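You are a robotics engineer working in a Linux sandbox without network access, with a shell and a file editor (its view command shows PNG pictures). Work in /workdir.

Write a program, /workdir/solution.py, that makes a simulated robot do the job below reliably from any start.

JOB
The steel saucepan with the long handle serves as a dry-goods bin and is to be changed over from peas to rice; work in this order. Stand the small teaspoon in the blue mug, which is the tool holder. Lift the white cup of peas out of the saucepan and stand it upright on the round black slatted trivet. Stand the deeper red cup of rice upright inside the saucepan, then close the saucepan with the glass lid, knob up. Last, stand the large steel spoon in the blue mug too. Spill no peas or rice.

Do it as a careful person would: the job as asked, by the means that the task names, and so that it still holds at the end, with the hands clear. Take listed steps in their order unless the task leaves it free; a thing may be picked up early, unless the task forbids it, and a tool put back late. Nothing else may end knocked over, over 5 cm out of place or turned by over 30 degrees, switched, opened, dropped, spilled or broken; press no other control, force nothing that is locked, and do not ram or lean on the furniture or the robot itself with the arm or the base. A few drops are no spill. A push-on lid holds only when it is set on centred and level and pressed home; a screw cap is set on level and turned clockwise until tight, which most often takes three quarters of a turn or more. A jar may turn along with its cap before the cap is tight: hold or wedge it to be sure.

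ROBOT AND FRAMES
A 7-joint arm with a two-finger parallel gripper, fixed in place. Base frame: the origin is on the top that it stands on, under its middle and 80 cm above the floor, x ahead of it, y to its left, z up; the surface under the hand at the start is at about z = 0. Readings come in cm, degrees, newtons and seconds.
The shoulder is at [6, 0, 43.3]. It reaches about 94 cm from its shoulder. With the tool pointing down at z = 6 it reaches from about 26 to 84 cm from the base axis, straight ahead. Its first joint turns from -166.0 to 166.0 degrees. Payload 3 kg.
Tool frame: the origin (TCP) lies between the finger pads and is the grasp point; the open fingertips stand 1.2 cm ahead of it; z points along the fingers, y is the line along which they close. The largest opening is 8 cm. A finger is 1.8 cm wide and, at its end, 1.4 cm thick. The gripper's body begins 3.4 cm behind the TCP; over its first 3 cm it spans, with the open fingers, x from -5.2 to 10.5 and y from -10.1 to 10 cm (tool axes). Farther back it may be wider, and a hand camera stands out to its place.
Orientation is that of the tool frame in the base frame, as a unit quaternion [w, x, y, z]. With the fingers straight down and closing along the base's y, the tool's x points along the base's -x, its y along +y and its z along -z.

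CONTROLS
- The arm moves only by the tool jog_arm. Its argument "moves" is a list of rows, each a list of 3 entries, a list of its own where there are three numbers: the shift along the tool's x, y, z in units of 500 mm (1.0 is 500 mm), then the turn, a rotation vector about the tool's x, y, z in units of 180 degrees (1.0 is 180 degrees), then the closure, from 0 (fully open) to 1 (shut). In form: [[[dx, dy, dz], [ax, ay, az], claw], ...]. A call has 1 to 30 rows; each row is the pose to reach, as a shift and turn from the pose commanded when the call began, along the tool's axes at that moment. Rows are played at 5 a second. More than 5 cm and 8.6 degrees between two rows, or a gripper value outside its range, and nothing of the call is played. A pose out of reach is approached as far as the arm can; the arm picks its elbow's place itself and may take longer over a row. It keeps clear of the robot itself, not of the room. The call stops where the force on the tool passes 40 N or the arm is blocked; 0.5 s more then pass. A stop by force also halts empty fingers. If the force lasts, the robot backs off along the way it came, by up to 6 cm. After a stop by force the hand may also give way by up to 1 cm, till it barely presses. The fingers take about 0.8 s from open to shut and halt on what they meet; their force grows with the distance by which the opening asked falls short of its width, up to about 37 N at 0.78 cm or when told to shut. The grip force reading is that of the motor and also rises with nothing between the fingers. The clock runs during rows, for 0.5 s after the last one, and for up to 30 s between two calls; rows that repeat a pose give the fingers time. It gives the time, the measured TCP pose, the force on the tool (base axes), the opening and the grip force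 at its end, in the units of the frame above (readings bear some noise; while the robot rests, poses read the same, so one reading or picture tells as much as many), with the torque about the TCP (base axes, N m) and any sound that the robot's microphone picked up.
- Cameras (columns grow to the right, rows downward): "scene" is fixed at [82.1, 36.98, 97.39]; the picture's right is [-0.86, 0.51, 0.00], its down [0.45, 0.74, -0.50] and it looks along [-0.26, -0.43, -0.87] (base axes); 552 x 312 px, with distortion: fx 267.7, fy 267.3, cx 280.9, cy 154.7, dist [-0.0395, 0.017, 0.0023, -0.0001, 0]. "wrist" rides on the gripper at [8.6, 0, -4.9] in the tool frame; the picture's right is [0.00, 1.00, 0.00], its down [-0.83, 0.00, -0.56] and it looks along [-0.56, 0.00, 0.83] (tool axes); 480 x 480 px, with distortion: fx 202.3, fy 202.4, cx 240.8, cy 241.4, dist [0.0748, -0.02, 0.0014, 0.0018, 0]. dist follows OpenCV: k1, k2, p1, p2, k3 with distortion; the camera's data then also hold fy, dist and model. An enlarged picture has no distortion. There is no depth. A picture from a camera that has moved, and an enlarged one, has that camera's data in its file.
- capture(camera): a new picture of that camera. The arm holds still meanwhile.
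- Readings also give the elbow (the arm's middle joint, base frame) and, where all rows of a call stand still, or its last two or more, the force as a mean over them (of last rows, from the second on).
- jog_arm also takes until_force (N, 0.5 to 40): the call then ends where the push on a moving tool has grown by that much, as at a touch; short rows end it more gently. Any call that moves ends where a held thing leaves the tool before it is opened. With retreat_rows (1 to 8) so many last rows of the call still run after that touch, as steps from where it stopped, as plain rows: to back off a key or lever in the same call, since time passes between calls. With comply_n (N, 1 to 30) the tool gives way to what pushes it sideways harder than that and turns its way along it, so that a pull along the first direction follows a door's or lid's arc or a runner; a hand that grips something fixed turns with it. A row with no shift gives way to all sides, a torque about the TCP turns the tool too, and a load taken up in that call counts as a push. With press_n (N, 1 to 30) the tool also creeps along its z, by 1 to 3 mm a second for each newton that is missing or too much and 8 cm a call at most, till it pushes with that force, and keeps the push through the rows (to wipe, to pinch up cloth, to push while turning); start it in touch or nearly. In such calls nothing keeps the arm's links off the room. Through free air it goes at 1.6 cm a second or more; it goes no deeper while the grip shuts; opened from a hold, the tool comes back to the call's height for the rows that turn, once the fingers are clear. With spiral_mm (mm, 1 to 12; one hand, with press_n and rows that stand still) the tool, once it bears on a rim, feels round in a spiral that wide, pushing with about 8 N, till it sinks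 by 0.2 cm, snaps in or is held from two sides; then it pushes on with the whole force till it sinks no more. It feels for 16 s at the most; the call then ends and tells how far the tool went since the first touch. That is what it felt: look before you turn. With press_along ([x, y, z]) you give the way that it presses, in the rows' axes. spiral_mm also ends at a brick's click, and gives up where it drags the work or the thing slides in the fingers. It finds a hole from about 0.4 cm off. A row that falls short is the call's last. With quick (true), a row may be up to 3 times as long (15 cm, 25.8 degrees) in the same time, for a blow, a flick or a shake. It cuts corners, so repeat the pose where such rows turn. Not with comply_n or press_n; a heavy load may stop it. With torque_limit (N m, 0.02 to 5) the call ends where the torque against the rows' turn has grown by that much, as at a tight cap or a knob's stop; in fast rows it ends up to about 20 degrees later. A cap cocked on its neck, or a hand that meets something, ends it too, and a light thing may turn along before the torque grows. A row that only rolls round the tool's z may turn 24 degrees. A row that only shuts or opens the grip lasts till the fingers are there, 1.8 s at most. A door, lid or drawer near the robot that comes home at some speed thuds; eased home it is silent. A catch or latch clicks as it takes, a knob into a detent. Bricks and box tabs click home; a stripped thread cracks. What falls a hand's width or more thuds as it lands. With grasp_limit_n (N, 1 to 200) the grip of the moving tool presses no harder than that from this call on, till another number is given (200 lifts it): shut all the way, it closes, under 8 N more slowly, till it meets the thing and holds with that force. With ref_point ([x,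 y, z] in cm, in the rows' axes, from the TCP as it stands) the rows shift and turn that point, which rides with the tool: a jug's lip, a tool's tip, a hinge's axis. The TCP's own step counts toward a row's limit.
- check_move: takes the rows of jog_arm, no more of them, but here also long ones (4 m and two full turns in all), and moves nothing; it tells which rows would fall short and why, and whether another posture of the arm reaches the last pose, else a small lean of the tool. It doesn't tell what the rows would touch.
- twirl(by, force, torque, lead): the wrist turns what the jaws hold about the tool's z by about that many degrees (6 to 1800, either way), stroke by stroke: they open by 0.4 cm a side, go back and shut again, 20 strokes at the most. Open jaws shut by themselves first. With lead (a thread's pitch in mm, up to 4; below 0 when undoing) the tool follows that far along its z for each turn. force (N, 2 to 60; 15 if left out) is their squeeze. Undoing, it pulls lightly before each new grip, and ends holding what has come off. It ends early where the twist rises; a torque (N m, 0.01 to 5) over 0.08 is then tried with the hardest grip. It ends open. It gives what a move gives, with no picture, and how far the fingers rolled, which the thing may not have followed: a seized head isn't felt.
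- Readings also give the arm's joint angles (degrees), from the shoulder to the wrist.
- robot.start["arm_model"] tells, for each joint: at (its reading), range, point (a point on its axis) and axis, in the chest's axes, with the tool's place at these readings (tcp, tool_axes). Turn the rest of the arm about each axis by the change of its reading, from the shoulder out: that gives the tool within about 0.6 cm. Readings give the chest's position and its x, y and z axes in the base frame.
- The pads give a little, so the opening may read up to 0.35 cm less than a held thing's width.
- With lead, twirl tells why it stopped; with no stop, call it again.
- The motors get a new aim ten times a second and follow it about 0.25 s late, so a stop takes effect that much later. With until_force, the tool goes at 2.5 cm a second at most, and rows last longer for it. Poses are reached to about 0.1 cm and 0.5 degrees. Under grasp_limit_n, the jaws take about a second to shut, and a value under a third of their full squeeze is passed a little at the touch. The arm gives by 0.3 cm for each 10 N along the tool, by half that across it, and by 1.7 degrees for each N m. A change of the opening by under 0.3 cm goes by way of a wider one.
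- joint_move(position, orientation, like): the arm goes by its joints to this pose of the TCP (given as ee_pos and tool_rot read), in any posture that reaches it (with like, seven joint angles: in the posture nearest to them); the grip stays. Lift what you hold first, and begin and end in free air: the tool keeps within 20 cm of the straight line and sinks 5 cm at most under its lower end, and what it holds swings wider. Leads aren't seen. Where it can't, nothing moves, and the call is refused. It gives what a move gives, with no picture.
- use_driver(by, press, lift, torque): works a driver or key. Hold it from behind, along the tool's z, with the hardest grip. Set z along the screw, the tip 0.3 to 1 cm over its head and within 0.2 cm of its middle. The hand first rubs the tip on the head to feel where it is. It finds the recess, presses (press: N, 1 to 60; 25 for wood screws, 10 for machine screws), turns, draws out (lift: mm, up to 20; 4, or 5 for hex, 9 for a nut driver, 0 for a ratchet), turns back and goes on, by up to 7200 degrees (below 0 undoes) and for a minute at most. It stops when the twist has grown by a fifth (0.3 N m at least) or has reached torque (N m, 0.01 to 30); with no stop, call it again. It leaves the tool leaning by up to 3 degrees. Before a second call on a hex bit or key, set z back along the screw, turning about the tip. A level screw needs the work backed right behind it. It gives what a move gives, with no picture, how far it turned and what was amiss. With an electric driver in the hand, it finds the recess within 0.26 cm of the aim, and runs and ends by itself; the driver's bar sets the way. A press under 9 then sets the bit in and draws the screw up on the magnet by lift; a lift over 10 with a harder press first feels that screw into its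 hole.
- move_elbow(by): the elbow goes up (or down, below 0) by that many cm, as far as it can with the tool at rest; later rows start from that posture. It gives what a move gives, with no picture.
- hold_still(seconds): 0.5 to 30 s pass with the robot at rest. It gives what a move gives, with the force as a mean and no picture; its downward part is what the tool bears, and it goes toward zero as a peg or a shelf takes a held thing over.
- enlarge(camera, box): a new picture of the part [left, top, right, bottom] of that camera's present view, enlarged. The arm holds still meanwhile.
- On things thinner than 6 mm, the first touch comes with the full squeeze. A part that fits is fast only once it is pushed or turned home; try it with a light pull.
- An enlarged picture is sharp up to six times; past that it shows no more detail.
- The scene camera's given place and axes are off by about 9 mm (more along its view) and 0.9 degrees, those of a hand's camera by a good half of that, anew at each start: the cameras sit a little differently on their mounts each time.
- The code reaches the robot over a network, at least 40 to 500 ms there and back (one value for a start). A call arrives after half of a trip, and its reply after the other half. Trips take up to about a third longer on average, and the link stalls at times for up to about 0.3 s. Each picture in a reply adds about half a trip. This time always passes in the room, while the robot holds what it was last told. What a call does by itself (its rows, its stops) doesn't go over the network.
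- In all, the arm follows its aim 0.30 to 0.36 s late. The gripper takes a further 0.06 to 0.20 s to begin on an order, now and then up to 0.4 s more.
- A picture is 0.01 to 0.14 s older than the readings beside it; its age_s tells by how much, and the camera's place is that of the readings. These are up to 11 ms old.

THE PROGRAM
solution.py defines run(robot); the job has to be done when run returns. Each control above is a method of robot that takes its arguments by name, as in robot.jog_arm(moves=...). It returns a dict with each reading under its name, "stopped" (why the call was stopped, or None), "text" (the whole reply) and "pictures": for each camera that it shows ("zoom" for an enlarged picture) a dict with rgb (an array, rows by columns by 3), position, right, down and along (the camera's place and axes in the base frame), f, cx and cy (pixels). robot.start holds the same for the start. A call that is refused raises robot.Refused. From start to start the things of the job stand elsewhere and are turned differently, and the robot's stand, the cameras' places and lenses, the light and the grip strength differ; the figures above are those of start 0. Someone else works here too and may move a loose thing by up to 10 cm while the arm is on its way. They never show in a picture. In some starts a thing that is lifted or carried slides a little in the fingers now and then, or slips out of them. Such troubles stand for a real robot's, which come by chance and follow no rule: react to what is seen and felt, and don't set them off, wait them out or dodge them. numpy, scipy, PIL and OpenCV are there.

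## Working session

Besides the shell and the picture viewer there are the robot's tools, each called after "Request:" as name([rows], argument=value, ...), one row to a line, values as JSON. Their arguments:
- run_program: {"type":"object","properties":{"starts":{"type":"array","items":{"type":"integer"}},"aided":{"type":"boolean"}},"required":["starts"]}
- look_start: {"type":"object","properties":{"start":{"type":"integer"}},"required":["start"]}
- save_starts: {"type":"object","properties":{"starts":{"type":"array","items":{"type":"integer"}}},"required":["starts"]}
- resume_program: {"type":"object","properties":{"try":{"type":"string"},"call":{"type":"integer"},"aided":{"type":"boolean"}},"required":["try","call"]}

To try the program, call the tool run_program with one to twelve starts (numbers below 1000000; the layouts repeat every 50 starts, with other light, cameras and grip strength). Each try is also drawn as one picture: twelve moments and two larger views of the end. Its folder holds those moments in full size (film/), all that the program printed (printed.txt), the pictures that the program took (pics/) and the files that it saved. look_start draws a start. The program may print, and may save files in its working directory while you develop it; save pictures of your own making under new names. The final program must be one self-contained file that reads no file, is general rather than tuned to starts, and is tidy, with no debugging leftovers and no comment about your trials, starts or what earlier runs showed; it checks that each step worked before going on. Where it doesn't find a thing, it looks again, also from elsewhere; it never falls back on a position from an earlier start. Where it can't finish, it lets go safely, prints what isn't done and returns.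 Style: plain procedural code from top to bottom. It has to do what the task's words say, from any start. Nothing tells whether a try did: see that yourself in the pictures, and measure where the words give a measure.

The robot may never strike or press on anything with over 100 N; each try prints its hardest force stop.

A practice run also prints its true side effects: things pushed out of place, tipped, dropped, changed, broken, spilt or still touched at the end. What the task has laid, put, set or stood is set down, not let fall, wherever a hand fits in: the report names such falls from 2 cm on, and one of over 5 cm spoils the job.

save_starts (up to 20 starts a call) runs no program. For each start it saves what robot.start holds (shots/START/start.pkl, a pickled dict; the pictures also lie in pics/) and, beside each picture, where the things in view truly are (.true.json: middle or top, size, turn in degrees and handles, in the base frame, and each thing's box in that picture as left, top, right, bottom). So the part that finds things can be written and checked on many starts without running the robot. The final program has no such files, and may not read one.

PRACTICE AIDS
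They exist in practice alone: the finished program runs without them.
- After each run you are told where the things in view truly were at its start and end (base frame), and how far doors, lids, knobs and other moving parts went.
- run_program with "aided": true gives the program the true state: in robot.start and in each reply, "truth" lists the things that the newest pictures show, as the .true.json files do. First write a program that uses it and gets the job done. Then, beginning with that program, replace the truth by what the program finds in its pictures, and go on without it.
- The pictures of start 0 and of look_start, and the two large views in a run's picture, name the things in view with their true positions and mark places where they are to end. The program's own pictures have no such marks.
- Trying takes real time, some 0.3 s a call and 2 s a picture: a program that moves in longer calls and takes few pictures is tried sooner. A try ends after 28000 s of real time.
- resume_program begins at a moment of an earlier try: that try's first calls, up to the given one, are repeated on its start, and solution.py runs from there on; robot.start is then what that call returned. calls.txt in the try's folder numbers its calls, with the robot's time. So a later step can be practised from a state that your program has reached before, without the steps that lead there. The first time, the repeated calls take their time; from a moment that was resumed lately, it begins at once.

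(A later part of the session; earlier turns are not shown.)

```bash
cd /workdir; cat dev/parts/5_skills.py
```

```text
# ---------------------------------------------------------------- cups and lid: take and set down

HOVER = 10 * UP


def lower(job, goal):
    """Go down into a narrow place, and stop at anything that is in the way."""
    if not jog(job, goal, step=1.5, until_force=5) and job.tool[2] > goal[2] + 0.5:
        raise Trouble("something is in the hand's way")


def front_bias(job, tool):
    """A cost for a hand that reaches in behind the things, where the stove and the kitchen's other things stand."""
    return depth(job, carried(HAND, tool)).max() / 10


def plan_cup_pinch(job, name):
    radius, height, slope = CUP_WALLS[name]
    plans = []
    for side, flip in product(job.edge[3] + np.arange(-60, 61, 15), (-1, 1)):
        place = job.spots[name][:3] + radius * unit(side) + height * UP
        tool = pose(place, wrist_yaw(side + 90 * flip, place), 0, slope * flip)
        if in_reach(tool):
            room = clearance(job, [tool], 2.2, [name, "saucepan"] if name == "pea cup" else [name])
            towards_lid = -unit(tool[3]) @ unit(bearing(job.spots["lid"] - job.spots["trivet"]))
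            if room > 0.2:
                plans.append((front_bias(job, tool) - min(room, 2) - towards_lid, [shifted(tool, HOVER), tool]))
    return choose(job, plans)


def plan_knob_grasp(job):
    place = job.spots["lid"][:3] + KNOB_HEIGHT * UP
    plans = []
    for yaw, lean in product(outward(place) + np.arange(-90, 181, 30), (0, 12, 22, 30, 36, 42)):
        tool = pose(place, yaw, -lean)
        if in_reach(tool) and clearance(job, [tool], 7, ["lid"]) > 0.6:
            plans.append((effort(job, tool), [shifted(tool, HOVER), tool]))
    return choose(job, plans)


def take(job, name, poses, opening):
    """Close on a cup or on the lid at the last of the poses, and lift it a little."""
    job.opening = opening
    go(job, poses[0], rest=3, grasp_limit_n=FULL_GRIP)
    lower(job, poses[-1])
    check_unmoved(job, name)
    grip(job)
    top, radius = BULK[name][0, 2:]
    hull = placed(np.vstack([ring(radius, 0, 24), ring(radius, top, 24)]), job.spots[name])
    across = axes(job.tool)[:, 0]    # the fingers centre the thing only along the line on which they close
    job.held, job.grasp = name, (shifted(poses[-1], across * (across @ (job.tool - poses[-1])[:3])), job.spots[name])
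    job.load = np.c_[(hull - poses[-1][:3]) @ axes(poses[-1]), np.zeros(len(hull))]
    go(job, shifted(job.tool, 2 * UP), step=0.5)


def standing_place(job, support):
    """The place nearest to the middle of the support where the held thing is clear of the robot's plate."""
    for far, way in product(np.arange(0, 5.1, 0.25), range(0, 360, 15)):
        place = job.spots[support][:3] + far * unit(way)
        if plate_gap(np.array([[*place, BULK[job.held][0, 3]]])) > 0.6:
            return place
    raise Trouble(f"there is no room on the {support}")


def plan_set_down(job, support, height, above):
    """Poses that stand the held thing, as level as it was taken, at that height on the support."""
    grasp, spot = job.grasp
    foot, plans = standing_place(job, support) + height * UP, []
    for swing in range(-180, 180, 15):
        place = foot + turning(UP, swing) @ (grasp[:3] - spot[:3])
        tool = pose(place, wrist_yaw(grasp[3] + swing, place), *grasp[4:])
        room = clearance(job, [tool], job.reply["grip_width"] + 2, [support, "rice cup"]) if in_reach(tool) else 0
        if room > 0.2:
            cost = effort(job, tool) + front_bias(job, tool) / 3 - min(room, 2) + max(0, 30 - span(place)) / 5
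            plans.append((cost, [shifted(tool, above * UP), tool]))
    return choose(job, plans)


def set_down(job, support, height, above, opening):
    name = job.held
    _, goal = line_up(job, support, plan_set_down, support, height, above)
    lower(job, shifted(goal, 1.5 * UP))
    check_unmoved(job, support)
    if not touch(job, shifted(goal, -1.2 * UP), 4):
        raise Trouble(f"the {support} is not under the {name}")
    job.spots[name] = np.r_[standing_place(job, support)[:2], height, 0]
    release(job, opening)
    withdraw(job, 4 * UP)


def stands_on(job, name, support, height, within):
    return span(job.spots[name] - job.spots[support]) < within and job.spots[name][2] == height


def move_cup(job, name, support, height, above):
    if job.held != name:
        take(job, name, line_up(job, name, plan_cup_pinch, name), 2.2)
    set_down(job, support, height, above, 2.0)
    locate(job, name)
    if not stands_on(job, name, support, height, 5.5):
        raise Trouble(f"the {name} does not stand squarely on the {support}")


# ---------------------------------------------------------------- sliding things along the counter

LEANS = (25, 18, 34, 40, 45)    # of a hand that reaches out with its fingertips


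def fingertip_pose(point, yaw, lean):
    """The pose, camera up by the lean, in which the lowest edge of the fingertips is at a point."""
    tool = pose(point, yaw, -lean)
    return shifted(tool, -axes(tool) @ [-HALF_PAD * np.sign(lean), 0, FINGERTIP])


def level(job, stops):
    """The same poses at the tool's present height."""
    return [shifted(stop, (job.tool[2] - stop[2]) * UP) for stop in stops]


def drag(job, name, force, planner, *details):
    """Press the shut fingertips onto a thing and slide it."""
    hover, start, end = line_up(job, name, planner, *details)
    job.opening = 0.0
    go(job, hover, rest=3, grasp_limit_n=FULL_GRIP)
    lower(job, shifted(start, 1.5 * UP))
    check_unmoved(job, name)
    if touch(job, shifted(start, -1.0 * UP), 2):
        press = dict(press_n=force, press_along=(-UP @ axes(job.tool)).tolist())
        jog(job, rest=5, **press)
        jog(job, *level(job, [end]), step=0.6, turn=2.5, rest=2, **press)
        job.spots[name] = job.spots[name] + np.r_[(end - start)[:2] / 2, 0, 0]
    withdraw(job, 3 * UP)
    locate(job, name)


def plan_lid_drag(job):
    lid = job.spots["lid"]
    plans = []
    for aside, lean, goal in product((0, -15, 15, -30, 30), (30, 36, 42), (81, 83, 84.5)):
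        pull = outward(lid) + 180 + aside
        shift = (distance(lid) - goal) / np.cos(np.radians(aside)) * unit(pull)
        start = fingertip_pose(lid[:3] + 8.45 * unit(pull) + 1.15 * UP, wrist_yaw(pull - aside / 2, lid), lean)
        slide = between(start, [shifted(start, shift)], 2, 8)
        rims = np.array([(*(lid[:3] + tool[:3] - start[:3]), 9) for tool in slide])
        if distance(lid) > goal and in_reach(start) and 7 < depth(job, rims[-1]) < 18.5:
            room = clearance(job, [start] + slide, 0, ["lid"])
            crowded = max(0, 0.5 - gap(rims, obstacles(job, ["lid"])))
            if room > 0.3:
                cost = abs(aside) / 15 + lean / 12 + goal / 3 + 3 * crowded
                plans.append((cost, [shifted(start, HOVER), start, slide[-1]]))
    return choose(job, plans)


# ---------------------------------------------------------------- spoons

PINCH = {"teaspoon": 3.2, "large spoon": 4.2}    # how far from the end of its handle a spoon is pinched
LIGHT_PINCH = {"teaspoon": 3.8, "large spoon": 5.0}    # the force up to which it swings between the pads
HINGE = 58    # the angle to which it is raised
PRESS_POINTS = np.array([(6.2, 0, 1.4), (-6.5, 0, 0.3), (-2, 0, 1.0), (8.9, 0, 1.2)])    # bowl, handle, neck and tip


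def section(name, pinch):
    """The width of a lying spoon, and the height of its edges, at the rear of the pads, where they bear on it."""
    length, half, top = SPOON_SIDE.T * SPOON_SCALE[name]
    at = length[0] + pinch - HALF_PAD
    return 1.95 * np.interp(at, length, half), np.interp(at, length, top) - 0.1


def pinch_plans(job, name, spot, margin=0.0, sides=(-1, 1), pinch=None):
    """Plans to pinch the handle of a spoon at that spot, with the bowl on either side of the hand (1: the camera's)."""
    pinch = pinch or PINCH[name]
    place = placed(np.array([[pinch - 9.5 * SPOON_SCALE[name], 0, FINGERTIP - spot[2]]]), spot)[0]
    plans = []
    for rank, side in enumerate(sides):
        tool = pose(place, wrist_yaw(spot[3] + 90 + 90 * side, place))
        swung = [pose(place, tool[3] + way * 8 * margin) for way in (-1, 1)]
        if in_reach(*swung, spare=0.4 + margin) and depth(job, place) > 1.5 + margin:
            room = clearance(job, [tool], section(name, pinch)[0] + 1.2, [name])
            if room > 0.5 + margin / 2:
                plans.append((rank - min(room, 3) / 2, [shifted(tool, HOVER), tool]))
    return plans


def plan_pinch(job, name):
    return choose(job, pinch_plans(job, name, job.spots[name]))


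def spoon_room(job, name, spot, without=()):
    """How near a spoon lying at that spot comes to other things, and to the two edges of the free strip of the counter."""
    balls = np.c_[placed(BULK[name][:, :3], spot) * [1, 1, 0], BULK[name][:, 3]]
    inward = depth(job, balls)
    return np.array([gap(balls, obstacles(job, [name, *without])), inward.min() - 1, 25 - inward.max()])


def slid(spot, point, slide):
    """A spot or a pose after a turn about a point and a shift; the slide is [x, y, z, turn]."""
    return np.r_[point + slide[:3] + turning(UP, slide[3]) @ (spot[:3] - point), spot[3] + slide[3], spot[4:]]


def apart(spot, other):
    """A measure for the shift and the turn between two spots."""
    return span(spot - other) + abs(wrap(spot[3] - other[3])) / 2


def spots_around(spot):
    return [spot + np.r_[turning(UP, outward(spot)) @ [ahead, left, 0], turn]
            for ahead, left, turn in product(range(-26, 15, 2), range(-14, 15, 2), range(-90, 91, 30))]


def ways_to_press(job, name, point):
    """The poses in which the fingertips can press on a lying spoon at that point."""
    tools = [fingertip_pose(point, wrist_yaw(job.spots[name][3] + yaw, point), lean)
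             for yaw, lean in product(range(0, 360, 15), (0, -18, *LEANS)) if depth(job, point) > 0.8]
    return [tool for tool in tools if in_reach(tool, spare=0.2) and clearance(job, [tool], 0, [name]) > 0.4]


def slide_plans(job, name, starts, point, slide):
    """Plans for the hand to make a slide from any of those starts."""
    plans = []
    for start in starts:
        end = slid(start, point, slide)
        if in_reach(end, spare=0.2) and clearance(job, [end], 0, [name]) > 0.4:
            room = clearance(job, between(start, [end], 3, 15), 0, [name])
            askew = abs(np.sin(np.radians(start[3] - job.spots[name][3])))
            if room > 0.4:
                plans.append((effort(job, start) + askew - min(room, 2), [shifted(start, HOVER), start, end]))
    return plans


def plan_slide(job, name, goals):
    """Poses that slide a spoon to the first of those spots that it can be slid to."""
    spot = job.spots[name]
    presses = PRESS_POINTS * SPOON_SCALE[name] - spot[2] * UP
    least = np.minimum(0.6, spoon_room(job, name, spot) - 0.2)
    starts = [ways_to_press(job, name, point) for point in placed(presses, spot)]
    if any(starts[:-1]):
        starts.pop()    # pressed at its tip a spoon rears up, so that is the last resort
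    for goal in goals:
        for point, target, tools in zip(placed(presses, spot), placed(presses, goal), starts):
            slide = np.r_[target - point, wrap(goal[3] - spot[3])]
            way = (slid(spot, point, part * slide) for part in np.linspace(1, 0.1, 10))
            if tools and all(all(spoon_room(job, name, passed) > least) for passed in way):
                poses = choose(job, slide_plans(job, name, tools, point, slide))
                if poses:
                    return poses
    return None


def plan_slide_to_pinch(job, name):
    """The shortest slide that brings a spoon to where its handle can be pinched."""
    spots = sorted(spots_around(job.spots[name]), key=lambda spot: apart(spot, job.spots[name]))
    goals = (spot for margin, spot in product((1.5, 0.5), spots[1:])
             if min(spoon_room(job, name, spot)) > margin / 2 and pinch_plans(job, name, spot, margin))
    return plan_slide(job, name, goals)


def held_points(job, points, hinges):
    """Points of the held spoon in the tool frame. A hinge is its angle from level, the place of the pinch and its skew."""
    angle, pinch, skew = np.moveaxis(np.asarray(hinges, float)[..., None, :], -1, 0)
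    height, foot = section(job.held, pinch)[1], job.spots[job.held][2]
    along = points[:, 0] + 9.5 * SPOON_SCALE[job.held] - pinch + HALF_PAD
    above = (points[:, 2] - height) * (-1 if foot else 1)
    cos, sin = np.cos(np.radians(angle)), np.sin(np.radians(angle))
    return np.stack([job.side * (along * cos + above * sin - HALF_PAD), points[:, 1] + along * np.radians(skew),
                     FINGERTIP - height - foot / 2 + along * sin - above * cos], -1)


def set_hinge(job, hinge):
    job.hinge = np.array(hinge, float)
    job.load = np.c_[held_points(job, BULK[job.held][:, :3] * [1, 1, 0.5], hinge), BULK[job.held][:, 3]]


def measure_hinge(job):
    """See how the handle sits in the fingers, and note it if that is clearly not as it was."""
    hinges = np.array(list(product(np.arange(30, 100, 0.7), np.arange(1, 5.5, 0.15), np.arange(-1.5, 1.6, 0.5))))
    scores = agreement([snapshot(job)], [job.tool[:3] + held_points(job, OUTLINES[job.held][0], hinges) @ axes(job.tool).T])
    unchanged = np.all(abs(hinges - job.hinge)[:, :2] < (4, 0.5), 1)
    if scores.max() > max(0.15, scores[unchanged].max()) + 0.07:
        set_hinge(job, hinges[scores.argmax()])


def pinch_lightly(job, name, low):
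    """Press a spoon flat, then close on its edges so lightly that it can swing in the fingers."""
    width = 0.93 * section(name, PINCH[name])[0]
    touch(job, low, 3)
    go(job, shifted(job.tool, 0.6 * UP), step=0.2)
    job.opening = width + 1.3
    jog(job, rest=2)
    touch(job, shifted(low, -0.6 * UP), 2)
    down = job.tool[2] < low[2] + 0.4
    if job.spots[name][2]:    # a spoon on its face has its handle in the air
        go(job, shifted(job.tool, job.spots[name][2] / 2 * UP))
    for tried in range(12 if down else 0):
        job.opening = width
        jog(job, rest=3)
        force = job.reply["finger_force"]
        if 2 - tried / 15 < force < LIGHT_PINCH[name] + tried / 8:
            return
        job.opening, width = width + 1, width + (min(force - 3, 5) / 80 if force > 0.6 else -0.05)
        jog(job, rest=2)
    release(job, width + 1.3)
    raise Trouble(f"the fingers get no hold on the {name}")


def take_spoon(job, name):
    """Pinch the handle, raise it with the bowl left on the counter, and hold the spoon fast at that angle."""
    for _ in range(4):
        if plan_pinch(job, name):
            break
        drag(job, name, 4, plan_slide_to_pinch, name)
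    hover, low = line_up(job, name, plan_pinch, name)
    job.opening = 0.0
    go(job, hover, rest=3, grasp_limit_n=FULL_GRIP)
    lower(job, shifted(low, (1.2 + job.spots[name][2]) * UP))
    check_unmoved(job, name)
    pinch_lightly(job, name, low)
    job.held, job.side = name, 1 if abs(wrap(low[3] - job.spots[name][3])) > 90 else -1
    set_hinge(job, [HINGE, PINCH[name], 0])
    rise = held_points(job, OUTLINES[name][0], job.hinge)[:, 2].max() - FINGERTIP - job.spots[name][2] / 2
    go(job, shifted(job.tool, rise * UP), step=0.8, rest=3)
    grip(job, 25)    # from so narrow an opening the gripper heeds an order to shut only if it comes with a force
    go(job, shifted(job.tool, 2 * UP))


def plan_lay_down(job):
    """Poses that lay the held spoon on a free spot, where it can be taken anew."""
    name, lean = job.held, job.hinge[0] - np.clip(job.hinge[0], -50, 50)
    plans = []
    for far, inward, turn in product(range(46, 76, 3), (7, 11, 15, 19), range(0, 360, 30)):
        place = SHOULDER * [1, 1, 0] + far * unit(job.edge[3] - 90)
        spot = np.r_[place + (depth(job, place) - inward) * unit(job.edge[3]), job.edge[3] + turn]
        room = min(*spoon_room(job, name, spot), 72 - distance(placed(SPOON_SIDE * SPOON_SCALE[name], spot)).max())
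        if room < 1 or not pinch_plans(job, name, spot, 1.5):
            continue
        for cost, (_, low) in pinch_plans(job, name, spot, 0.5, [job.side], job.hinge[1]):
            start = pose(low, low[3], -job.side * lean)
            start[2] -= np.min(held_points(job, OUTLINES[name][0], job.hinge) @ axes(start)[2]) + low[2]
            plans.append((cost - min(room, 4) + effort(job, start), [shifted(start, 3 * UP), start, low]))
    return choose(job, plans)


def lay_down(job):
    name, poses = job.held, plan_lay_down(job)
    if poses is None:
        raise Trouble(f"there is no room to lay the {name} down")
    above, start, low = poses
    travel(job, above)
    touch(job, start, 4, 0.5)
    grip(job, 1)
    yaw = low[3] + 90 + 90 * job.side
    job.held, job.spots[name] = None, np.r_[low[:2] + (9.5 * SPOON_SCALE[name] - job.hinge[1]) * unit(yaw)[:2], 0, yaw]
    jog(job, shifted(low, 0.4 * UP), step=0.8, turn=3, until_force=10)
    release(job, job.reply["grip_width"] + 1.2)
    withdraw(job, 3 * UP)
    locate(job, name)


def plan_into_mug(job):
    """Poses to see the mug from and to lower the held spoon into it, with its handle leaning back a little."""
    mug = job.spots["mug"]
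    tip = held_points(job, SPOON_SIDE[-1:] * SPOON_SCALE[job.held], job.hinge)[0]
    slant = np.degrees(np.arctan2(job.side * tip[0], tip[2] - FINGERTIP))
    plans = []
    for swing, tilt in product(range(-90, 91, 15), (4, 8, 12, 16, 20)):
        heading = outward(mug) + swing
        tool = pose(mug, wrist_yaw(heading + 90 - 90 * job.side, mug), job.side * (slant + tilt))
        ahead = 1.0 if job.in_mug else tilt / 7 - 2
        aside = 0.7 * np.sin(2.1 * job.attempt) * len(job.in_mug)
        tool[:3] += ahead * unit(heading) + aside * unit(heading + 90) + MUG_FLOOR * UP - axes(tool) @ tip
        if in_reach(tool, shifted(tool, -1.5 * UP)) and clearance(job, [tool], 3, ["mug"]) > 0.5:
            above = shifted(tool, (11 + 5 * len(job.in_mug)) * UP)
            plans.append((abs(swing) / 30 + abs(tilt - 7) / 4, [shifted(above, -8 * (job.side > 0) * unit(heading)), above, tool]))
    return choose(job, plans)


def stand_spoon(job, name):
    if job.held and (job.attempt % 3 == 2 or not plan_into_mug(job)):
        lay_down(job)
    if not job.held:
        take_spoon(job, name)
    line_up(job, "mug", plan_into_mug)
    measure_hinge(job)
    poses = plan_into_mug(job)
    if poses is None:
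        raise Trouble("the hand finds no way to the mug")
    go(job, poses[1])
    if not touch(job, shifted(poses[2], -1.5 * UP), 2, 0.4) or job.tool[2] > poses[2][2] + 1.5:
        go(job, shifted(job.tool, (poses[1][2] - job.tool[2]) * UP), step=1.5)
        raise Trouble(f"the {name} does not go down onto the mug's floor")
    check_unmoved(job, "mug")
    release(job, 3.0)
    withdraw(job, -4 * axes(job.tool)[:, 2])
    job.spots[name] = job.spots["mug"]
    if sight(job, [look(job)], name, 16, FEET[name], SEEN + 0.13):
        raise Trouble(f"the {name} has fallen beside the mug")
    job.in_mug.append(name)
    del job.spots[name]
```

```bash
cd /workdir; cat dev/parts/6_walk.py dev/parts/7_run.py; cat dev/log.py; cat dev/v.sh dev/q.sh
```

```text
# ---------------------------------------------------------------- a lid beyond the hand's reach
#
# The large spoon walks it closer. Lying on the counter, it is pushed with its handle under the lid's rim; a press on
# the tip of its bowl raises the rim, and a turn swings the lid about its far edge, to the left and right by turns.

SKIRT = 8.05    # the radius of the ring on which the lid stands
TUCKED = 8.95    # from the lid's middle to the middle of the handle's round end, when that is under the rim
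HANDLE_END, BOWL_BOTTOM, LEVER_POINT, BOWL_TIP = -8.9, 6.4, 9.1, 9.47    # along the large spoon
BOWL_TOP, SKIM = 1.4, 0.35    # the heights of the fingertips on the bowl, and while they push at its tip
RUN_UP, RUN_OUT = 3.3, 5.5    # how far the spoon goes forwards before a stroke and back after it
PUSH_LEAN = 26    # leaning more, the fingers would meet the tip with their ends and tilt the spoon
SHOVE = 0.005    # how far, for each degree of the swing, the handle keeps pushing in under the rim


def on_spoon(spot, along, height, lean):
    """The pose with the fingertips' edge across a lying spoon and the fingers leaning towards its handle."""
    return fingertip_pose(spot[:3] + along * unit(spot[3]) + height * UP, wrist_yaw(spot[3], spot), lean)


def advanced(spot, far):
    """The spot of a spoon that has moved that far, handle first."""
    return spot - np.r_[far * unit(spot[3]), 0]


def swing_spots(lid, yaw, toward, swing):
    """The spoon's spots while its handle swings the lid; the bowl follows like a wheel, which never slips sideways."""
    far_edge, spots = lid[:3] + SKIRT * unit(toward), []
    for done in np.linspace(0, swing, 2 + abs(swing) // 5):
        end = far_edge - (SKIRT + TUCKED - SHOVE * abs(done)) * unit(toward + done)
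        if spots:
            yaw += wrap(bearing(advanced(spots[-1], -BOWL_BOTTOM)[:3] - end) - yaw)
        spots.append(advanced(np.r_[end, yaw], HANDLE_END))
    return spots + [advanced(spots[-1], -RUN_OUT)]


def stroke_poses(waiting, spots, lean):
    """The poses that push the spoon in and step over its tip, and those that lever and swing it."""
    push_lean = min(lean, PUSH_LEAN)
    behind = BOWL_TIP + 2 * HALF_PAD * np.cos(np.radians(push_lean))
    stages = [(behind, SKIM, push_lean), (behind + 0.3, SKIM + 0.3, push_lean), (behind, BOWL_TOP + 0.6, push_lean),
              (LEVER_POINT, BOWL_TOP + 0.6, lean)]
    pushing = [on_spoon(waiting, behind + 1, SKIM, push_lean)] + [on_spoon(spots[0], *stage) for stage in stages]
    return pushing, [on_spoon(spot, LEVER_POINT, BOWL_TOP - 0.5, lean) for spot in spots]


def possible_strokes(job, lid, swings):
    """The strokes that the arm can make at a lid in that place, the most useful first.

    Each is the lid's place after it, the spot where the spoon waits for it, its swing and the hand's lean.
    """
    others, ahead, wishes = obstacles(job, ["lid", "large spoon"]), outward(lid), []
    for toward, swing in product(ahead + np.arange(-70, 71, 5), swings):
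        after = lid[:3] + (SKIRT + SHOVE * abs(swing)) * unit(toward) - SKIRT * unit(toward + swing)
        room = gap(np.array([[*after, 9]]), others)
        if (6 < depth(job, after) < 17.5 and depth(job, lid[:3] + SKIRT * unit(toward)) > 1
                and room > 0 and distance(after) < distance(lid) + 0.3):
            wishes.append((distance(after) + 0.04 * (depth(job, after) - 9) ** 2 + max(0, 2 - room), toward, swing, after))
    for _, toward, swing, after in sorted(wishes, key=lambda wish: wish[0]):
        for heading in sorted(ahead + np.arange(-39, 19, 3), key=lambda heading: abs(heading - toward)):
            tip = lid[:3] - TUCKED * unit(toward) - (LEVER_POINT - HANDLE_END) * unit(heading)
            if abs(heading - toward) > 60 or distance(tip) > 85.5:
                continue
            spots = swing_spots(lid, heading + 180, toward, swing)
            waiting = advanced(spots[0], -RUN_UP)
            room = np.min([spoon_room(job, "large spoon", spot, ["lid"]) for spot in [waiting] + spots])
            for lean in LEANS if room > 0.3 and abs(wrap(spots[-1][3] + 180 - toward - swing)) < 55 else ():
                pushing, levering = stroke_poses(waiting, spots, lean)
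                poses = [levering[0], *levering[-2:], *pushing[:2], on_spoon(waiting, BOWL_BOTTOM, BOWL_TOP, lean)]
                if in_reach(*poses, spare=0.1) and clearance(job, poses, 0, ["large spoon", "lid"]) > 0.4:
                    job.stroke = (round(wrap(toward - ahead)), swing, round(wrap(heading - ahead)), round(wrap(spots[-1][3] + 180 - ahead)), lean, after.round(1))
                    yield after, waiting, swing, lean
                    break
            else:
                continue
            break


def plan_stroke(job):
    """The most useful stroke after which the lid can still be swung back towards the counter's front."""
    inwards = int(np.sign(np.cross(unit(outward(job.spots["lid"])), unit(job.edge[3]))[2]))
    deepest = np.inf
    for after, *stroke in possible_strokes(job, job.spots["lid"], (-35, -28, -21, -15, 15, 21, 28, 35)):
        keep = job.stroke
        if depth(job, after) < deepest:
            if stroke[1] * inwards < 0 or distance(after) < 85 or any(possible_strokes(job, after, [-15 * inwards])):
                job.stroke = keep
                return stroke
            deepest = depth(job, after) - 0.3
    return None


def plan_slide_to_wait(job, goal):
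    """The slide that brings the large spoon to a spot, or else nearest to it."""
    now = job.spots["large spoon"]
    nearer = sorted((spot for spot in spots_around(now) if apart(spot, goal) < apart(now, goal) - 3), key=lambda spot: apart(spot, goal))
    return plan_slide(job, "large spoon", [goal] * bool(abs(wrap(goal[3] - now[3])) < 100) + nearer)


def watch(job):
    """Find the lid and the spoon in one picture."""
    travel(job, on_spoon(job.spots["large spoon"], BOWL_BOTTOM, 15, 38))
    view = look(job)
    for name in ("lid", "large spoon"):
        if not sight(job, [view], name, 12, (0,)):
            look_around_for(job, name)


def make_stroke(job, swing, lean):
    lid, waiting = job.spots["lid"], job.spots["large spoon"]
    aside = (lid - advanced(waiting, -HANDLE_END))[:3] @ unit(waiting[3] - 90) / TUCKED
    spots = swing_spots(lid, waiting[3], waiting[3] + 180 + np.degrees(np.arcsin(np.clip(aside, -1, 1))), swing)
    (behind, pushed, *step_over), (pressed, *swung, out) = stroke_poses(waiting, spots, lean)
    job.opening = 0.0
    travel(job, shifted(behind, 3 * UP))
    check_unmoved(job, "lid")
    check_unmoved(job, "large spoon")
    lower(job, behind)
    jog(job, pushed, step=0.4, until_force=8)
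    jog(job, *step_over, step=0.6)
    job.spots["large spoon"] = spots[0]
    if touch(job, pressed, 3):
        jog(job, shifted(job.tool, -0.8 * UP), step=0.15)
        jog(job, *level(job, swung), step=0.4, turn=2.5)
        jog(job, shifted(job.tool, 0.68 * UP), step=0.15)
        jog(job, *level(job, [out]), step=0.7)
        job.spots["large spoon"] = spots[-1]
    jog(job, shifted(job.tool, 1.5 * UP), step=0.3)


def walk_lid(job):
    for _ in range(40):
        stroke = None if plan_knob_grasp(job) else plan_stroke(job)
        if not stroke:
            return
        (waiting, swing, lean), lid = stroke, job.spots["lid"]
        for _ in range(6):
            drag(job, "large spoon", 4, plan_slide_to_wait, waiting)
            if apart(job.spots["large spoon"], waiting) < 1.5:
                break
        watch(job)
        if apart(job.spots["large spoon"], waiting) + span(job.spots["lid"] - lid) < 2.2:
            make_stroke(job, swing, lean)
            watch(job)


# ---------------------------------------------------------------- the job

TRIES = 14


def close_saucepan(job):
    if job.held != "lid":
        fetch_lid(job)
        take(job, "lid", line_up(job, "lid", plan_knob_grasp), 7.0)
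    set_down(job, "saucepan", LID_SEAT, 5, 7.0)
    locate(job, "lid")
    if not stands_on(job, "lid", "saucepan", LID_SEAT, 0.7):
        raise Trouble("the lid does not sit squarely on the saucepan")


def fetch_lid(job):
    """Bring the lid to where the hand reaches its knob."""
    for _ in range(6):
        if distance(job.spots["lid"]) > 90 and not plan_lid_drag(job):
            walk_lid(job)
        if plan_knob_grasp(job):
            return
        drag(job, "lid", 10, plan_lid_drag)


def back_off(job):
    if job.tool[2] < 30:
        jog(job, shifted(job.tool, 6 * UP), step=1.5)
    if not job.held:
        job.opening = 8.0
        jog(job, shifted(job.tool, (6 if job.tool[2] < 20 else 0) * UP), grasp_limit_n=FULL_GRIP)


def let_go(job):
    """Put down what the hand holds, and take the hand clear."""
    back_off(job)
    if job.held in SPOON_SCALE:
        lay_down(job)
    elif job.held:
        travel(job, shifted(job.grasp[0], 3 * UP))
        touch(job, shifted(job.grasp[0], -1.2 * UP), 4)
        release(job, job.reply["grip_width"] + 2)
        withdraw(job, 4 * UP)


def carry_out(job, step, *details):
    """Try a step until it has worked; False if it never does."""
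    for job.attempt in range(TRIES):
        try:
            if job.attempt:
                back_off(job)
            if step is not survey:
                straighten_arm(job)
                if job.attempt % 4 == 3 and not job.held:
                    review(job)
            step(job, *details)
            return True
        except (Trouble, job.robot.Refused) as trouble:
            print(f"Trouble: {trouble}.")
    return False


def run(robot):
    job = SimpleNamespace(robot=robot, mount=np.zeros(6), spots={}, in_mug=[], held=None, load=None, opening=8.0)
    joints = robot.start["joint angles"]
    note(job, robot.start, joints[0] + joints[2] - joints[6])
    steps = [("looking over the counter", survey),
             ("teaspoon into the mug", stand_spoon, "teaspoon"),
             ("pea cup onto the trivet", move_cup, "pea cup", "trivet", TRIVET_TOP, 5),
             ("rice cup into the saucepan", move_cup, "rice cup", "saucepan", PAN_FLOOR, 11),
             ("lid onto the saucepan", close_saucepan),
             ("large spoon into the mug", stand_spoon, "large spoon")]
    while steps and carry_out(job, *steps[0][1:]):
        steps.pop(0)
    if steps:
        carry_out(job, let_go)
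        print(f"Not done: {', '.join(step[0] for step in steps)}.")


# ======== development wrapper (not part of the final program)
import sys as _sys, time as _time, json as _json
_LOG = open("log.txt", "w"); _J = open("joints.txt", "w"); _T = {}; _N = [0]
def L(*a):
    print(*a, file=_LOG, flush=True)
def _r(v, n=1): return np.round(np.asarray(v, float), n).tolist()
class _Spy:
    def __init__(s, robot): s._r = robot; s.start = robot.start; s.Refused = robot.Refused
    def __getattr__(s, name):
        f = getattr(s._r, name)
        def call(**k):
            r = f(**k); _N[0] += 1
            fr = _sys._getframe(1); chain = []
            while fr and len(chain) < 5: chain.append(fr.f_code.co_name); fr = fr.f_back
            chain = [c for c in chain if c not in ('jog', 'go', 'carry_out', '_run', 'run', 'w')]
            if name == 'check_move':
                if "every row is in reach" not in r['text']: L(_N[0], 'check', chain[2:3], r['text'][:170].replace('\n', ' '))
                return r
            ch = []
            if 'joint angles' in r and name != 'capture': print(_json.dumps([_N[0], '<'.join(chain[:2]), r['ee_pos'], r['tool_rot'], r['joint angles'], r['elbow']]), file=_J, flush=True)
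            for t in r.get('truth', []):
                if t['name'] in ('teaspoon', 'spoon', 'mug', 'cup of peas', 'cup of rice', 'saucepan', 'saucepan lid', 'trivet'):
                    v = (t['centre'], t['yaw'], t['tilt'])
                    o = _T.get(t['name'])
                    if o is None or np.abs(np.subtract(o[0], v[0])).max() > .15 or abs(o[2] - v[2]) > 1: ch.append(f"{t['name']}{v}".replace(' ', '')); _T[t['name']] = v
            if name == 'jog_arm':
                L(_N[0], '<'.join(chain[:2]), {a: b for a, b in k.items() if a not in ('moves', 'press_along')} or '', _r(r['ee_pos'], 2), 'F', _r(r['contact_force']), 'w', r['grip_width'], ('f%.1f' % r['finger_force'] if 0.4 < r['finger_force'] < 30 else ''), ('J%s' % np.round(r['joint angles']).astype(int).tolist() if 'travel' in chain[:1] and abs(r['joint angles'][2]) > 45 else ''), r['stopped'] or '', 'OOR' if 'out of reach' in r['text'] else '', [l for l in r['text'].split('\n') if 'sound' in l or 'heard' in l] or '', *ch)
            else: L(_N[0], name, *ch)
            return r
        return call
def TRUE(name): return _T.get(name)
def _wrap(name, show):
    f = globals()[name]
    def w(*a, **k):
        t = _time.time(); r = f(*a, **k); L('   *', name, show(a, r), '%.1fs' % (_time.time() - t)); return r
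    globals()[name] = w
_wrap('search', lambda a, r: (a[1], _r(r[0], 2), round(float(r[1]), 2)))
_wrap('read_survey', lambda a, r: (r, _r(a[0].mount, 2), _r(a[0].edge)))
_wrap('climb', lambda a, r: 0) if 0 else 0
_wrap('measure_hinge', lambda a, r: _r(a[0].hinge, 2))
_wrap('plan_stroke', lambda a, r: r and a[0].stroke)
for _n in [n for n in list(globals()) if n.startswith('plan_') and n != 'plan_stroke']:
    _wrap(_n, lambda a, r: r and [_r(p) for p in r[1:]] if isinstance(r, list) else r)
_run = run
def run(robot):
    _run(_Spy(robot))
#!/bin/bash
# view a log: v.sh RUN [from-regex] [lines]
f=$(ls -d /workdir/runs/$1*|head -1)/log.txt
sed -e 's/stopped in row \([0-9]*\): the force on the tool changed by as much as was asked; the commanded pose now lies on the row.s line, as far along as the tool got/TOUCH r\1/' -e "s/'grasp_limit_n': /g/; s/'until_force': /u/; s/'press_n': /p/; s/, /,/g; s/  */ /g" $f | grep -v '^[0-9]* capture$' | sed -n "/${2:-read_survey}/,\$p" | head -${3:-70} | cut -c1-${4:-200}
#!/bin/bash
# compact view of a log: q.sh RUN [from-regex] [lines] [width]
/workdir/dev/v.sh "$1" "${2:-read_survey}" 2000 ${4:-170} | grep -v -E 'plan_.*\[\[|check \[|move_elbow$|^[0-9]* (travel|withdraw|back_off|pinch_lightly)[^(JO]*$' | sed -E 's/ F \[[^]]*\]//; s/<[a-z_]*//; s/ [0-9.]*s$//; s/stopped in row [0-9]*: //; s/; the commanded pose is now the measured one//' | head -${3:-70}
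```

```bash
cd /workdir; cat dev/t_tight.py; for d in runs/067*; do echo $d; tail -22 $d/printed.txt | cut -c1-200; done | head -70
```

```text
_pl = pinch_lightly
def pinch_lightly(job, name, low):
    _pl(job, name, low)
    for rep in range(1):
      for prev in (0.81, 0.77, 0.73, 0.68):
        out = []
        for ask, limit in ((0, None), (.1, None), (.2, None), (.3, None), (.4, None), (0, 10), (0, 25), (0, 36), (.1, 25), (.3, 25)):
            job.opening = 1.9; jog(job, rest=1, grasp_limit_n=200)
            job.opening = prev; jog(job, rest=3); f0 = job.reply["finger_force"]
            job.opening = ask; jog(job, rest=3, **({'grasp_limit_n': limit} if limit else {}))
            out.append('%.0f>%2.0f' % (f0, job.reply["finger_force"]))
        L('RES', prev, job.reply["grip_width"], *out)
    raise SystemExit
def run(robot):
    robot = _Spy(robot)
    job = SimpleNamespace(robot=robot, mount=np.zeros(6), spots={}, in_mug=[], held=None, load=None, opening=8.)
    joints = robot.start["joint angles"]
    note(job, robot.start, joints[0] + joints[2] - joints[6])
    survey(job)
    try: carry_out(job, stand_spoon, "teaspoon")
    except SystemExit: pass
    release(job, 3); withdraw(job, 3 * UP)
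runs/067_start25
runs/067_start36
Trouble: the teaspoon has moved.
```

```bash
cd /workdir; ls runs | tail -22; dev/q.sh 066_start15 'read_survey' 400 210 | grep -n -E 'stand_spoon|measure_hinge|grip |touch|lay_down' | head -70
```

```text
061_start32
061_start5
062_start27
062_start28
063_start27
063_start28
064_start27
064_start37
065_start0
065_start16
066_start15
066_start29
066_start30
066_start33
066_start34
066_start35
066_start36
066_start38
066_start39
066_start5
067_start25
067_start36
8:25 touch {u2} [59.5,-0.26,2.3] w 0.0 TOUCH r12 teaspoon([54.9,0.1,0.7],-4.0,2)
18:42 touch {u3} [51.17,2.27,1.86] w 0.0 f26.1 TOUCH r6 
20:45 touch {u2} [51.06,2.22,1.23] w 2.09 TOUCH r11 
23:48 grip {g25} [51.23,2.34,10.71] w 0.76 f27.8 
29: * measure_hinge [58.0,3.2,0.0]
30:62 stand_spoon [61.23,-19.45,23.63] w 0.75 f26.9 
31:63 touch {u2} [61.09,-19.61,15.86] w 0.75 f26.8 teaspoon([62.4,-20.6,11.1],-36.0,100)
32:64 touch {u2} [61.13,-19.42,12.99] w 0.75 f26.8 OOR teaspoon([62.5,-20.4,8.3],-36.0,100)
33:65 stand_spoon [61.21,-19.46,23.56] w 0.75 f26.9 teaspoon([62.6,-20.4,18.8],-36.0,100)
37: * measure_hinge [58.0,3.2,0.0]
38:80 stand_spoon [61.18,-19.47,23.75] w 0.75 f26.9 
39:81 touch {u2} [61.31,-19.53,16.06] w 0.75 f26.6 teaspoon([62.7,-20.5,11.3],-36.0,100)
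40:82 touch {u2} [61.12,-19.37,12.35] w 0.75 f27.4 OOR teaspoon([62.5,-20.3,7.6],-34.0,100)
41:83 stand_spoon [61.13,-19.45,23.69] w 0.75 f27.5 teaspoon([62.4,-20.4,19.0],-35.0,99)
44:88 touch {u4} [55.87,2.86,9.46] w 0.75 f27.0 teaspoon([53.3,2.8,5.2],-180.0,49)
45:89 grip {g1} [55.86,2.85,9.44] w 0.75 f27.3 
46:90 lay_down {u10} [55.95,2.86,1.58] w 0.73 f26.2 teaspoon([52.4,2.9,0.8],180.0,3)
55:104 touch {u3} [56.26,2.76,1.85] w 0.0 f28.7 TOUCH r6 
57:107 touch {u2} [56.14,2.69,1.24] w 2.09 TOUCH r11 
60:110 grip {g25} [56.23,2.7,10.65] w 0.73 f27.5 
65: * measure_hinge [58.0,3.2,0.0]
66:123 stand_spoon [61.18,-19.58,23.67] w 0.73 f27.5 teaspoon([62.5,-20.6,18.9],-36.0,100)
67:124 touch {u2} [61.14,-19.39,15.8] w 0.73 f28.0 teaspoon([62.5,-20.4,11.0],-37.0,100)
68:125 touch {u2} [61.21,-19.56,12.43] w 0.73 f27.6 TOUCH r11 OOR teaspoon([62.6,-20.5,7.6],-35.0,100)
77:140 grip {g200} [46.94,-14.67,7.36] w 0.29 
86:153 touch {u4} [29.17,9.9,8.67] w 0.29 TOUCH r13 cupofpeas([27.0,6.0,5.6],150.0,0)
97:170 grip {g200} [27.16,-20.29,7.39] w 0.47 cupofrice([29.2,-23.8,4.3],-32.0,0)
105:181 touch {u4} [43.98,-16.34,7.96] w 0.47 TOUCH r15 cupofrice([46.9,-19.2,4.8],-17.0,1)
114:199 grip {g200} [85.42,3.05,5.1] w 4.05 
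121:209 touch {u4} [46.7,-19.11,14.16] w 4.05 TOUCH r13 saucepanlid([46.7,-19.1,12.0],-76.0,0)
129:225 touch {u3} [51.5,9.66,1.96] w 0.01 TOUCH r6 
130:228 touch {u2} [51.48,9.58,1.24] w 2.4 TOUCH r11 
132:239 grip {g25} [51.47,9.64,13.84] w 1.09 f22.2 
138: * measure_hinge [58.0,4.2,0.0]
139:250 stand_spoon [62.13,-20.67,32.55] w 1.09 f22.2 
140:251 touch {u2} [62.22,-20.67,24.69] w 1.09 f22.3 spoon([64.1,-21.4,18.5],-20.0,102)
141:252 touch {u2} [62.11,-20.81,16.87] w 1.09 f22.4 spoon([63.9,-21.5,10.7],-20.0,102)
142:253 touch {u2} [62.12,-20.81,16.24] w 1.09 f22.2 TOUCH r4 spoon([63.9,-21.5,10.1],-20.0,102)
```

```bash
cd /workdir; grep RES runs/067*/log.txt; ls runs/066_start15; sed -n '62,66p' runs/066_start15/calls.txt | cut -c1-400; grep -E '^\[(61|62|63|64|65|82|125),' runs/066_start15/joints.txt; grep -n -E '^(5[5-9]|6[0-5]) ' runs/066_start15/log.txt | cut -c1-250; grep -n 'plan_into_mug' runs/066_start15/log.txt | head -5
```

```text
runs/067_start25/log.txt:RES 0.81 0.73 3> 4 3> 3 3> 3 3>20 4>20 0>16 3>23 0>29 18>24 0>23
runs/067_start25/log.txt:RES 0.77 0.76 4> 4 3> 4 3> 3 3>21 4>20 3>20 3>24 4> 4 4>23 4>20
runs/067_start25/log.txt:RES 0.73 0.77 4> 4 4> 5 18>24 3>21 4>20 4>20 4>23 4> 4 5>23 4>21
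runs/067_start25/log.txt:RES 0.68 0.75 20>20 20>20 20>24 4>21 20>20 19>19 20>25 4> 4 4>24 4>21
runs/067_start36/log.txt:RES 0.81 0.83 3>24 3> 2 2>25 3> 3 2>19 2>17 2> 2 3> 3 3>24 3> 4
runs/067_start36/log.txt:RES 0.77 0.82 4> 4 4> 4 4> 4 3> 3 3>17 3>17 2> 2 4> 3 4> 4 4> 4
runs/067_start36/log.txt:RES 0.73 0.76 5> 4 4> 4 4> 4 4> 4 4>18 17>17 16>17 16>16 17>17 17>17
runs/067_start36/log.txt:RES 0.68 0.76 16>17 16>17 16>17 16>17 16>17 16>16 17>17 17>17 17>17 17>17
calls.txt
film
film.png
joints.txt
log.txt
pics
printed.txt
solution.py
62 122.5 s jog_arm
63 127.3 s jog_arm
64 130.1 s jog_arm
65 132.6 s jog_arm
66 134.4 s jog_arm
[62, "stand_spoon", [61.23, -19.45, 23.63], [0.107, 0.892, -0.284, 0.335], [16.2, 28.7, -30.8, 140.1, 11.1, -22.8, -162.9], [27.37, 2.18, 67.58]]
[63, "touch<stand_spoon", [61.09, -19.61, 15.86], [0.106, 0.893, -0.285, 0.331], [7.8, 40.6, -22.2, 135.3, 10.2, -30.2, -160.0], [32.31, 0.56, 62.08]]
[64, "touch<stand_spoon", [61.13, -19.42, 12.99], [0.106, 0.892, -0.283, 0.336], [15.9, 49.1, -32.5, 133.2, -1.9, -32.8, -141.8], [34.81, 3.56, 58.66]]
[65, "stand_spoon", [61.21, -19.46, 23.56], [0.107, 0.892, -0.283, 0.335], [23.5, 31.4, -41.7, 140.3, -5.0, -22.6, -146.2], [28.22, 3.73, 66.91]]
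[82, "touch<stand_spoon", [61.12, -19.37, 12.35], [0.102, 0.894, -0.281, 0.333], [11.5, 48.3, -27.4, 132.7, 2.0, -33.2, -148.0], [34.65, 2.11, 58.62]]
[125, "touch<stand_spoon", [61.21, -19.56, 12.43], [0.103, 0.892, -0.285, 0.335], [11.6, 48.4, -27.5, 132.5, 2.3, -33.2, -147.8], [34.63, 1.73, 59.01]]
72:55 check ['plan_into_mug'] would fall short: row 5 (row 5: joint 6 at its end (1 is at the shoulder); short by 5.4 cm and 0.0 degrees; another posture of the arm reaches the last pose)
74:57 travel<line_up  [61.12, -19.42, 23.66] F [0.4, -0.5, -1.1] w 0.75 f26.9     teaspoon([62.5,-20.4,18.9],-36.0,101)
75:58 move_elbow
76:59 capture
78:60 check ['plan_into_mug'] would fall short: row 5 (row 5: joint 6 at its end (1 is at the shoulder); short by 5.2 cm and 0.0 degrees; another posture of the arm reaches the last pose)
80:62 stand_spoon  [61.23, -19.45, 23.63] F [0.3, 0.2, -0.9] w 0.75 f26.9    
81:63 touch<stand_spoon {'until_force': 2} [61.09, -19.61, 15.86] F [-0.7, 1.0, 0.0] w 0.75 f26.8     teaspoon([62.4,-20.6,11.1],-36.0,100)
82:64 touch<stand_spoon {'until_force': 2} [61.13, -19.42, 12.99] F [0.9, -1.0, -0.2] w 0.75 f26.8   OOR  teaspoon([62.5,-20.4,8.3],-36.0,100)
83:65 stand_spoon  [61.21, -19.46, 23.56] F [1.0, 0.7, 0.2] w 0.75 f26.9     teaspoon([62.6,-20.4,18.8],-36.0,100)
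66:   * plan_into_mug [[60.8, -20.2, 23.7, 159.8, -41.0, 0.0], [60.8, -20.2, 12.7, 159.8, -41.0, 0.0]] 0.5s
72:55 check ['plan_into_mug'] would fall short: row 5 (row 5: joint 6 at its end (1 is at the shoulder); short by 5.4 cm and 0.0 degrees; another posture of the arm reaches the last pose)
73:   * plan_into_mug [[61.1, -19.5, 23.7, 144.7, -41.0, 0.0], [61.1, -19.5, 12.7, 144.7, -41.0, 0.0]] 0.5s
78:60 check ['plan_into_mug'] would fall short: row 5 (row 5: joint 6 at its end (1 is at the shoulder); short by 5.2 cm and 0.0 degrees; another posture of the arm reaches the last pose)
79:   * plan_into_mug [[61.1, -19.5, 23.7, 144.7, -41.0, 0.0], [61.1, -19.5, 12.7, 144.7, -41.0, 0.0]] 1.2s
```

```bash
cd /workdir; grep -l OOR runs/06[3-6]*/log.txt | while read f; do echo $f; grep OOR $f | sed -e 's/stopped in row \([0-9]*\): the force on the tool changed.*tool got/TOUCH/' | cut -c1-170; done
```

```text
runs/063_start27/log.txt
187 straighten_arm  [39.71, 4.04, 28.44] F [0.9, -0.6, 0.2] w 8.05    OOR 
runs/063_start28/log.txt
171 drag<walk_lid {'press_n': 4} [89.77, 3.83, 2.36] F [-0.4, -1.2, 4.1] w 0.15    OOR  spoon([95.7,2.4,0.9],166.0,2)
runs/064_start27/log.txt
93 straighten_arm  [39.6, 3.79, 28.3] F [-0.6, -0.2, -0.4] w 8.01    OOR 
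241 drag<walk_lid {'press_n': 4} [90.82, 1.29, 2.16] F [0.3, 0.5, 3.6] w 0.01 f24.3   OOR 
252 make_stroke<walk_lid {'until_force': 8} [89.32, 2.86, 1.85] F [0.9, -0.4, 0.2] w 0.0 f24.7   OOR  spoon([99.5,-0.7,0.9],160.0,0)
254 touch<make_stroke {'until_force': 3} [91.14, 2.07, 2.96] F [-0.5, -0.7, 1.5] w 0.0 f24.9  TOUCH OOR  spoon([99.6,-0.8,1.0],160.0,2)
255 make_stroke<walk_lid  [91.13, 2.16, 2.89] F [-2.1, 0.1, 8.9] w 0.0 f24.8   OOR 
runs/064_start37/log.txt
219 drag<walk_lid {'press_n': 4} [90.43, 2.93, 2.19] F [-1.1, -0.8, 4.0] w 0.02 f19.2   OOR  spoon([96.4,1.6,0.9],166.0,4)
runs/066_start15/log.txt
64 touch<stand_spoon {'until_force': 2} [61.13, -19.42, 12.99] F [0.9, -1.0, -0.2] w 0.75 f26.8   OOR  teaspoon([62.5,-20.4,8.3],-36.0,100)
82 touch<stand_spoon {'until_force': 2} [61.12, -19.37, 12.35] F [0.0, 0.1, 0.1] w 0.75 f27.4   OOR  teaspoon([62.5,-20.3,7.6],-34.0,100)
125 touch<stand_spoon {'until_force': 2} [61.21, -19.56, 12.43] F [-0.1, -0.9, 0.7] w 0.73 f27.6  TOUCH OOR  teaspoon([62.6,-20.5,7.6],-35.0,100)
runs/066_start30/log.txt
87 straighten_arm  [60.07, -21.14, 38.65] F [-0.6, 0.0, 0.0] w 8.02    OOR 
153 withdraw<set_down  [28.53, 7.77, 19.85] F [0.2, -0.2, -0.5] w 8.02    OOR 
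278 touch<stand_spoon {'until_force': 2} [62.8, -22.07, 16.45] F [-0.3, -0.1, 0.0] w 1.08 f20.1   OOR  teaspoon([66.5,-23.5,6.9],156.0,65) spoon([63.5,-22.4,10.2],-57.0,9
runs/066_start33/log.txt
183 drag<walk_lid {'press_n': 4} [88.95, 7.25, 2.03] F [0.6, -1.4, 3.9] w 0.0 f19.7   OOR  spoon([89.6,1.0,1.2],101.0,18)
runs/066_start39/log.txt
118 travel<line_up  [31.63, 1.63, 19.62] F [-1.5, -0.6, -1.7] w 0.32  J[55, -22, -64, 174, -54, 33, -94]  OOR 
runs/066_start5/log.txt
283 drag<walk_lid {'press_n': 4} [90.22, 9.16, 2.19] F [-0.4, -1.9, 4.1] w 0.01 f24.0   OOR  spoon([96.4,9.7,0.9],-175.0,0)
655 make_stroke<walk_lid  [64.65, 0.38, 2.93] F [0.6, 0.2, -0.5] w 0.0    OOR  spoon([75.0,1.5,0.9],179.0,14)
```

```bash
cd /workdir; cat dev/pic.py; cat dev/tile.py; for r in 066_start29 066_start34 066_start36 066_start38; do echo $r; grep -A4 -E '^[0-9]+ withdraw<stand_spoon' runs/$r/log.txt | grep -E 'capture|search' | cut -c1-200; done; ls runs/066_start29/pics | head
```

```text
import sys,glob,re
# pic.py RUN call... -> file names of the captures at those call numbers
d=sorted(glob.glob('/workdir/runs/%s*'%sys.argv[1]))[0]
caps=[int(l.split()[0]) for l in open(d+'/calls.txt') if 'capture' in l]
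files=sorted(glob.glob(d+'/pics/*_wrist.png'),key=lambda f:int(re.findall(r'(\d+)_wrist',f)[0]))[1:]
for c in sys.argv[2:]:
    k=min(range(len(caps)),key=lambda i:abs(caps[i]-int(c))); print(files[k])
import sys,cv2,numpy as np,os
def tile(files,out,cols=3,scale=1.0,label=True):
    ims=[]
    for f in files:
        im=cv2.imread(f) if isinstance(f,str) else f
        if scale!=1: im=cv2.resize(im,None,fx=scale,fy=scale,interpolation=cv2.INTER_AREA if scale<1 else cv2.INTER_CUBIC)
        if label and isinstance(f,str): cv2.putText(im,os.path.basename(f)[:-4],(3,14),0,0.45,(0,255,255),1)
        ims.append(im)
    H=max(i.shape[0] for i in ims);W=max(i.shape[1] for i in ims)
    rows=(len(ims)+cols-1)//cols
    o=np.zeros((rows*H,cols*W,3),np.uint8)
    for k,im in enumerate(ims): o[k//cols*H:k//cols*H+im.shape[0],k%cols*W:k%cols*W+im.shape[1]]=im
    cv2.imwrite(out,o)
if __name__=='__main__':
    tile(sys.argv[4:],sys.argv[1],int(sys.argv[2]),float(sys.argv[3]))
066_start29
51 capture
   * search ('teaspoon', [82.86, -20.5, 0.0, 128.75], 0.3) 1.4s
   * search ('teaspoon', [77.43, -34.47, 1.38, 325.86], 0.32) 1.5s
186 capture
   * search ('large spoon', [70.71, -16.8, 0.0, 343.18], 0.34) 1.6s
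   * search ('large spoon', [70.08, -16.72, 1.86, 344.32], 0.35) 2.1s
066_start34
55 capture
   * search ('teaspoon', [86.14, -30.26, 0.0, 266.5], 0.36) 1.6s
   * search ('teaspoon', [77.74, -25.04, 1.38, 302.88], 0.38) 1.5s
198 capture
   * search ('large spoon', [96.51, -36.38, 0.0, 177.43], 0.32) 1.7s
   * search ('large spoon', [95.71, -13.71, 1.86, 188.38], 0.27) 1.6s
066_start36
284 capture
   * search ('teaspoon', [86.64, -23.84, 0.0, 232.75], 0.34) 1.8s
   * search ('teaspoon', [86.49, -24.01, 1.38, 231.43], 0.35) 1.7s
614 capture
   * search ('large spoon', [90.29, -21.01, 0.0, 98.43], 0.31) 1.8s
   * search ('large spoon', [91.54, -23.06, 1.86, 84.38], 0.32) 1.8s
066_start38
67 capture
   * search ('teaspoon', [75.21, -17.36, 0.0, 332.18], 0.36) 1.4s
   * search ('teaspoon', [81.88, -20.56, 1.38, 80.25], 0.37) 1.5s
206 capture
   * search ('large spoon', [75.78, -18.18, 0.0, 304.38], 0.31) 2.1s
   * search ('large spoon', [81.71, -22.98, 1.86, 83.25], 0.32) 2.7s
000_scene.json
000_scene.png
000_wrist.json
000_wrist.png
003_wrist.json
003_wrist.png
006_wrist.json
006_wrist.png
008_wrist.json
008_wrist.png
```

```bash
cd /workdir; python3 dev/tile.py /tmp/a.png 3 1 $(python3 dev/pic.py 066_start29 51 186) $(python3 dev/pic.py 066_start34 55) $(python3 dev/pic.py 066_start36 284 614) $(python3 dev/pic.py 066_start38 206)
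```

```text
(no output)
```

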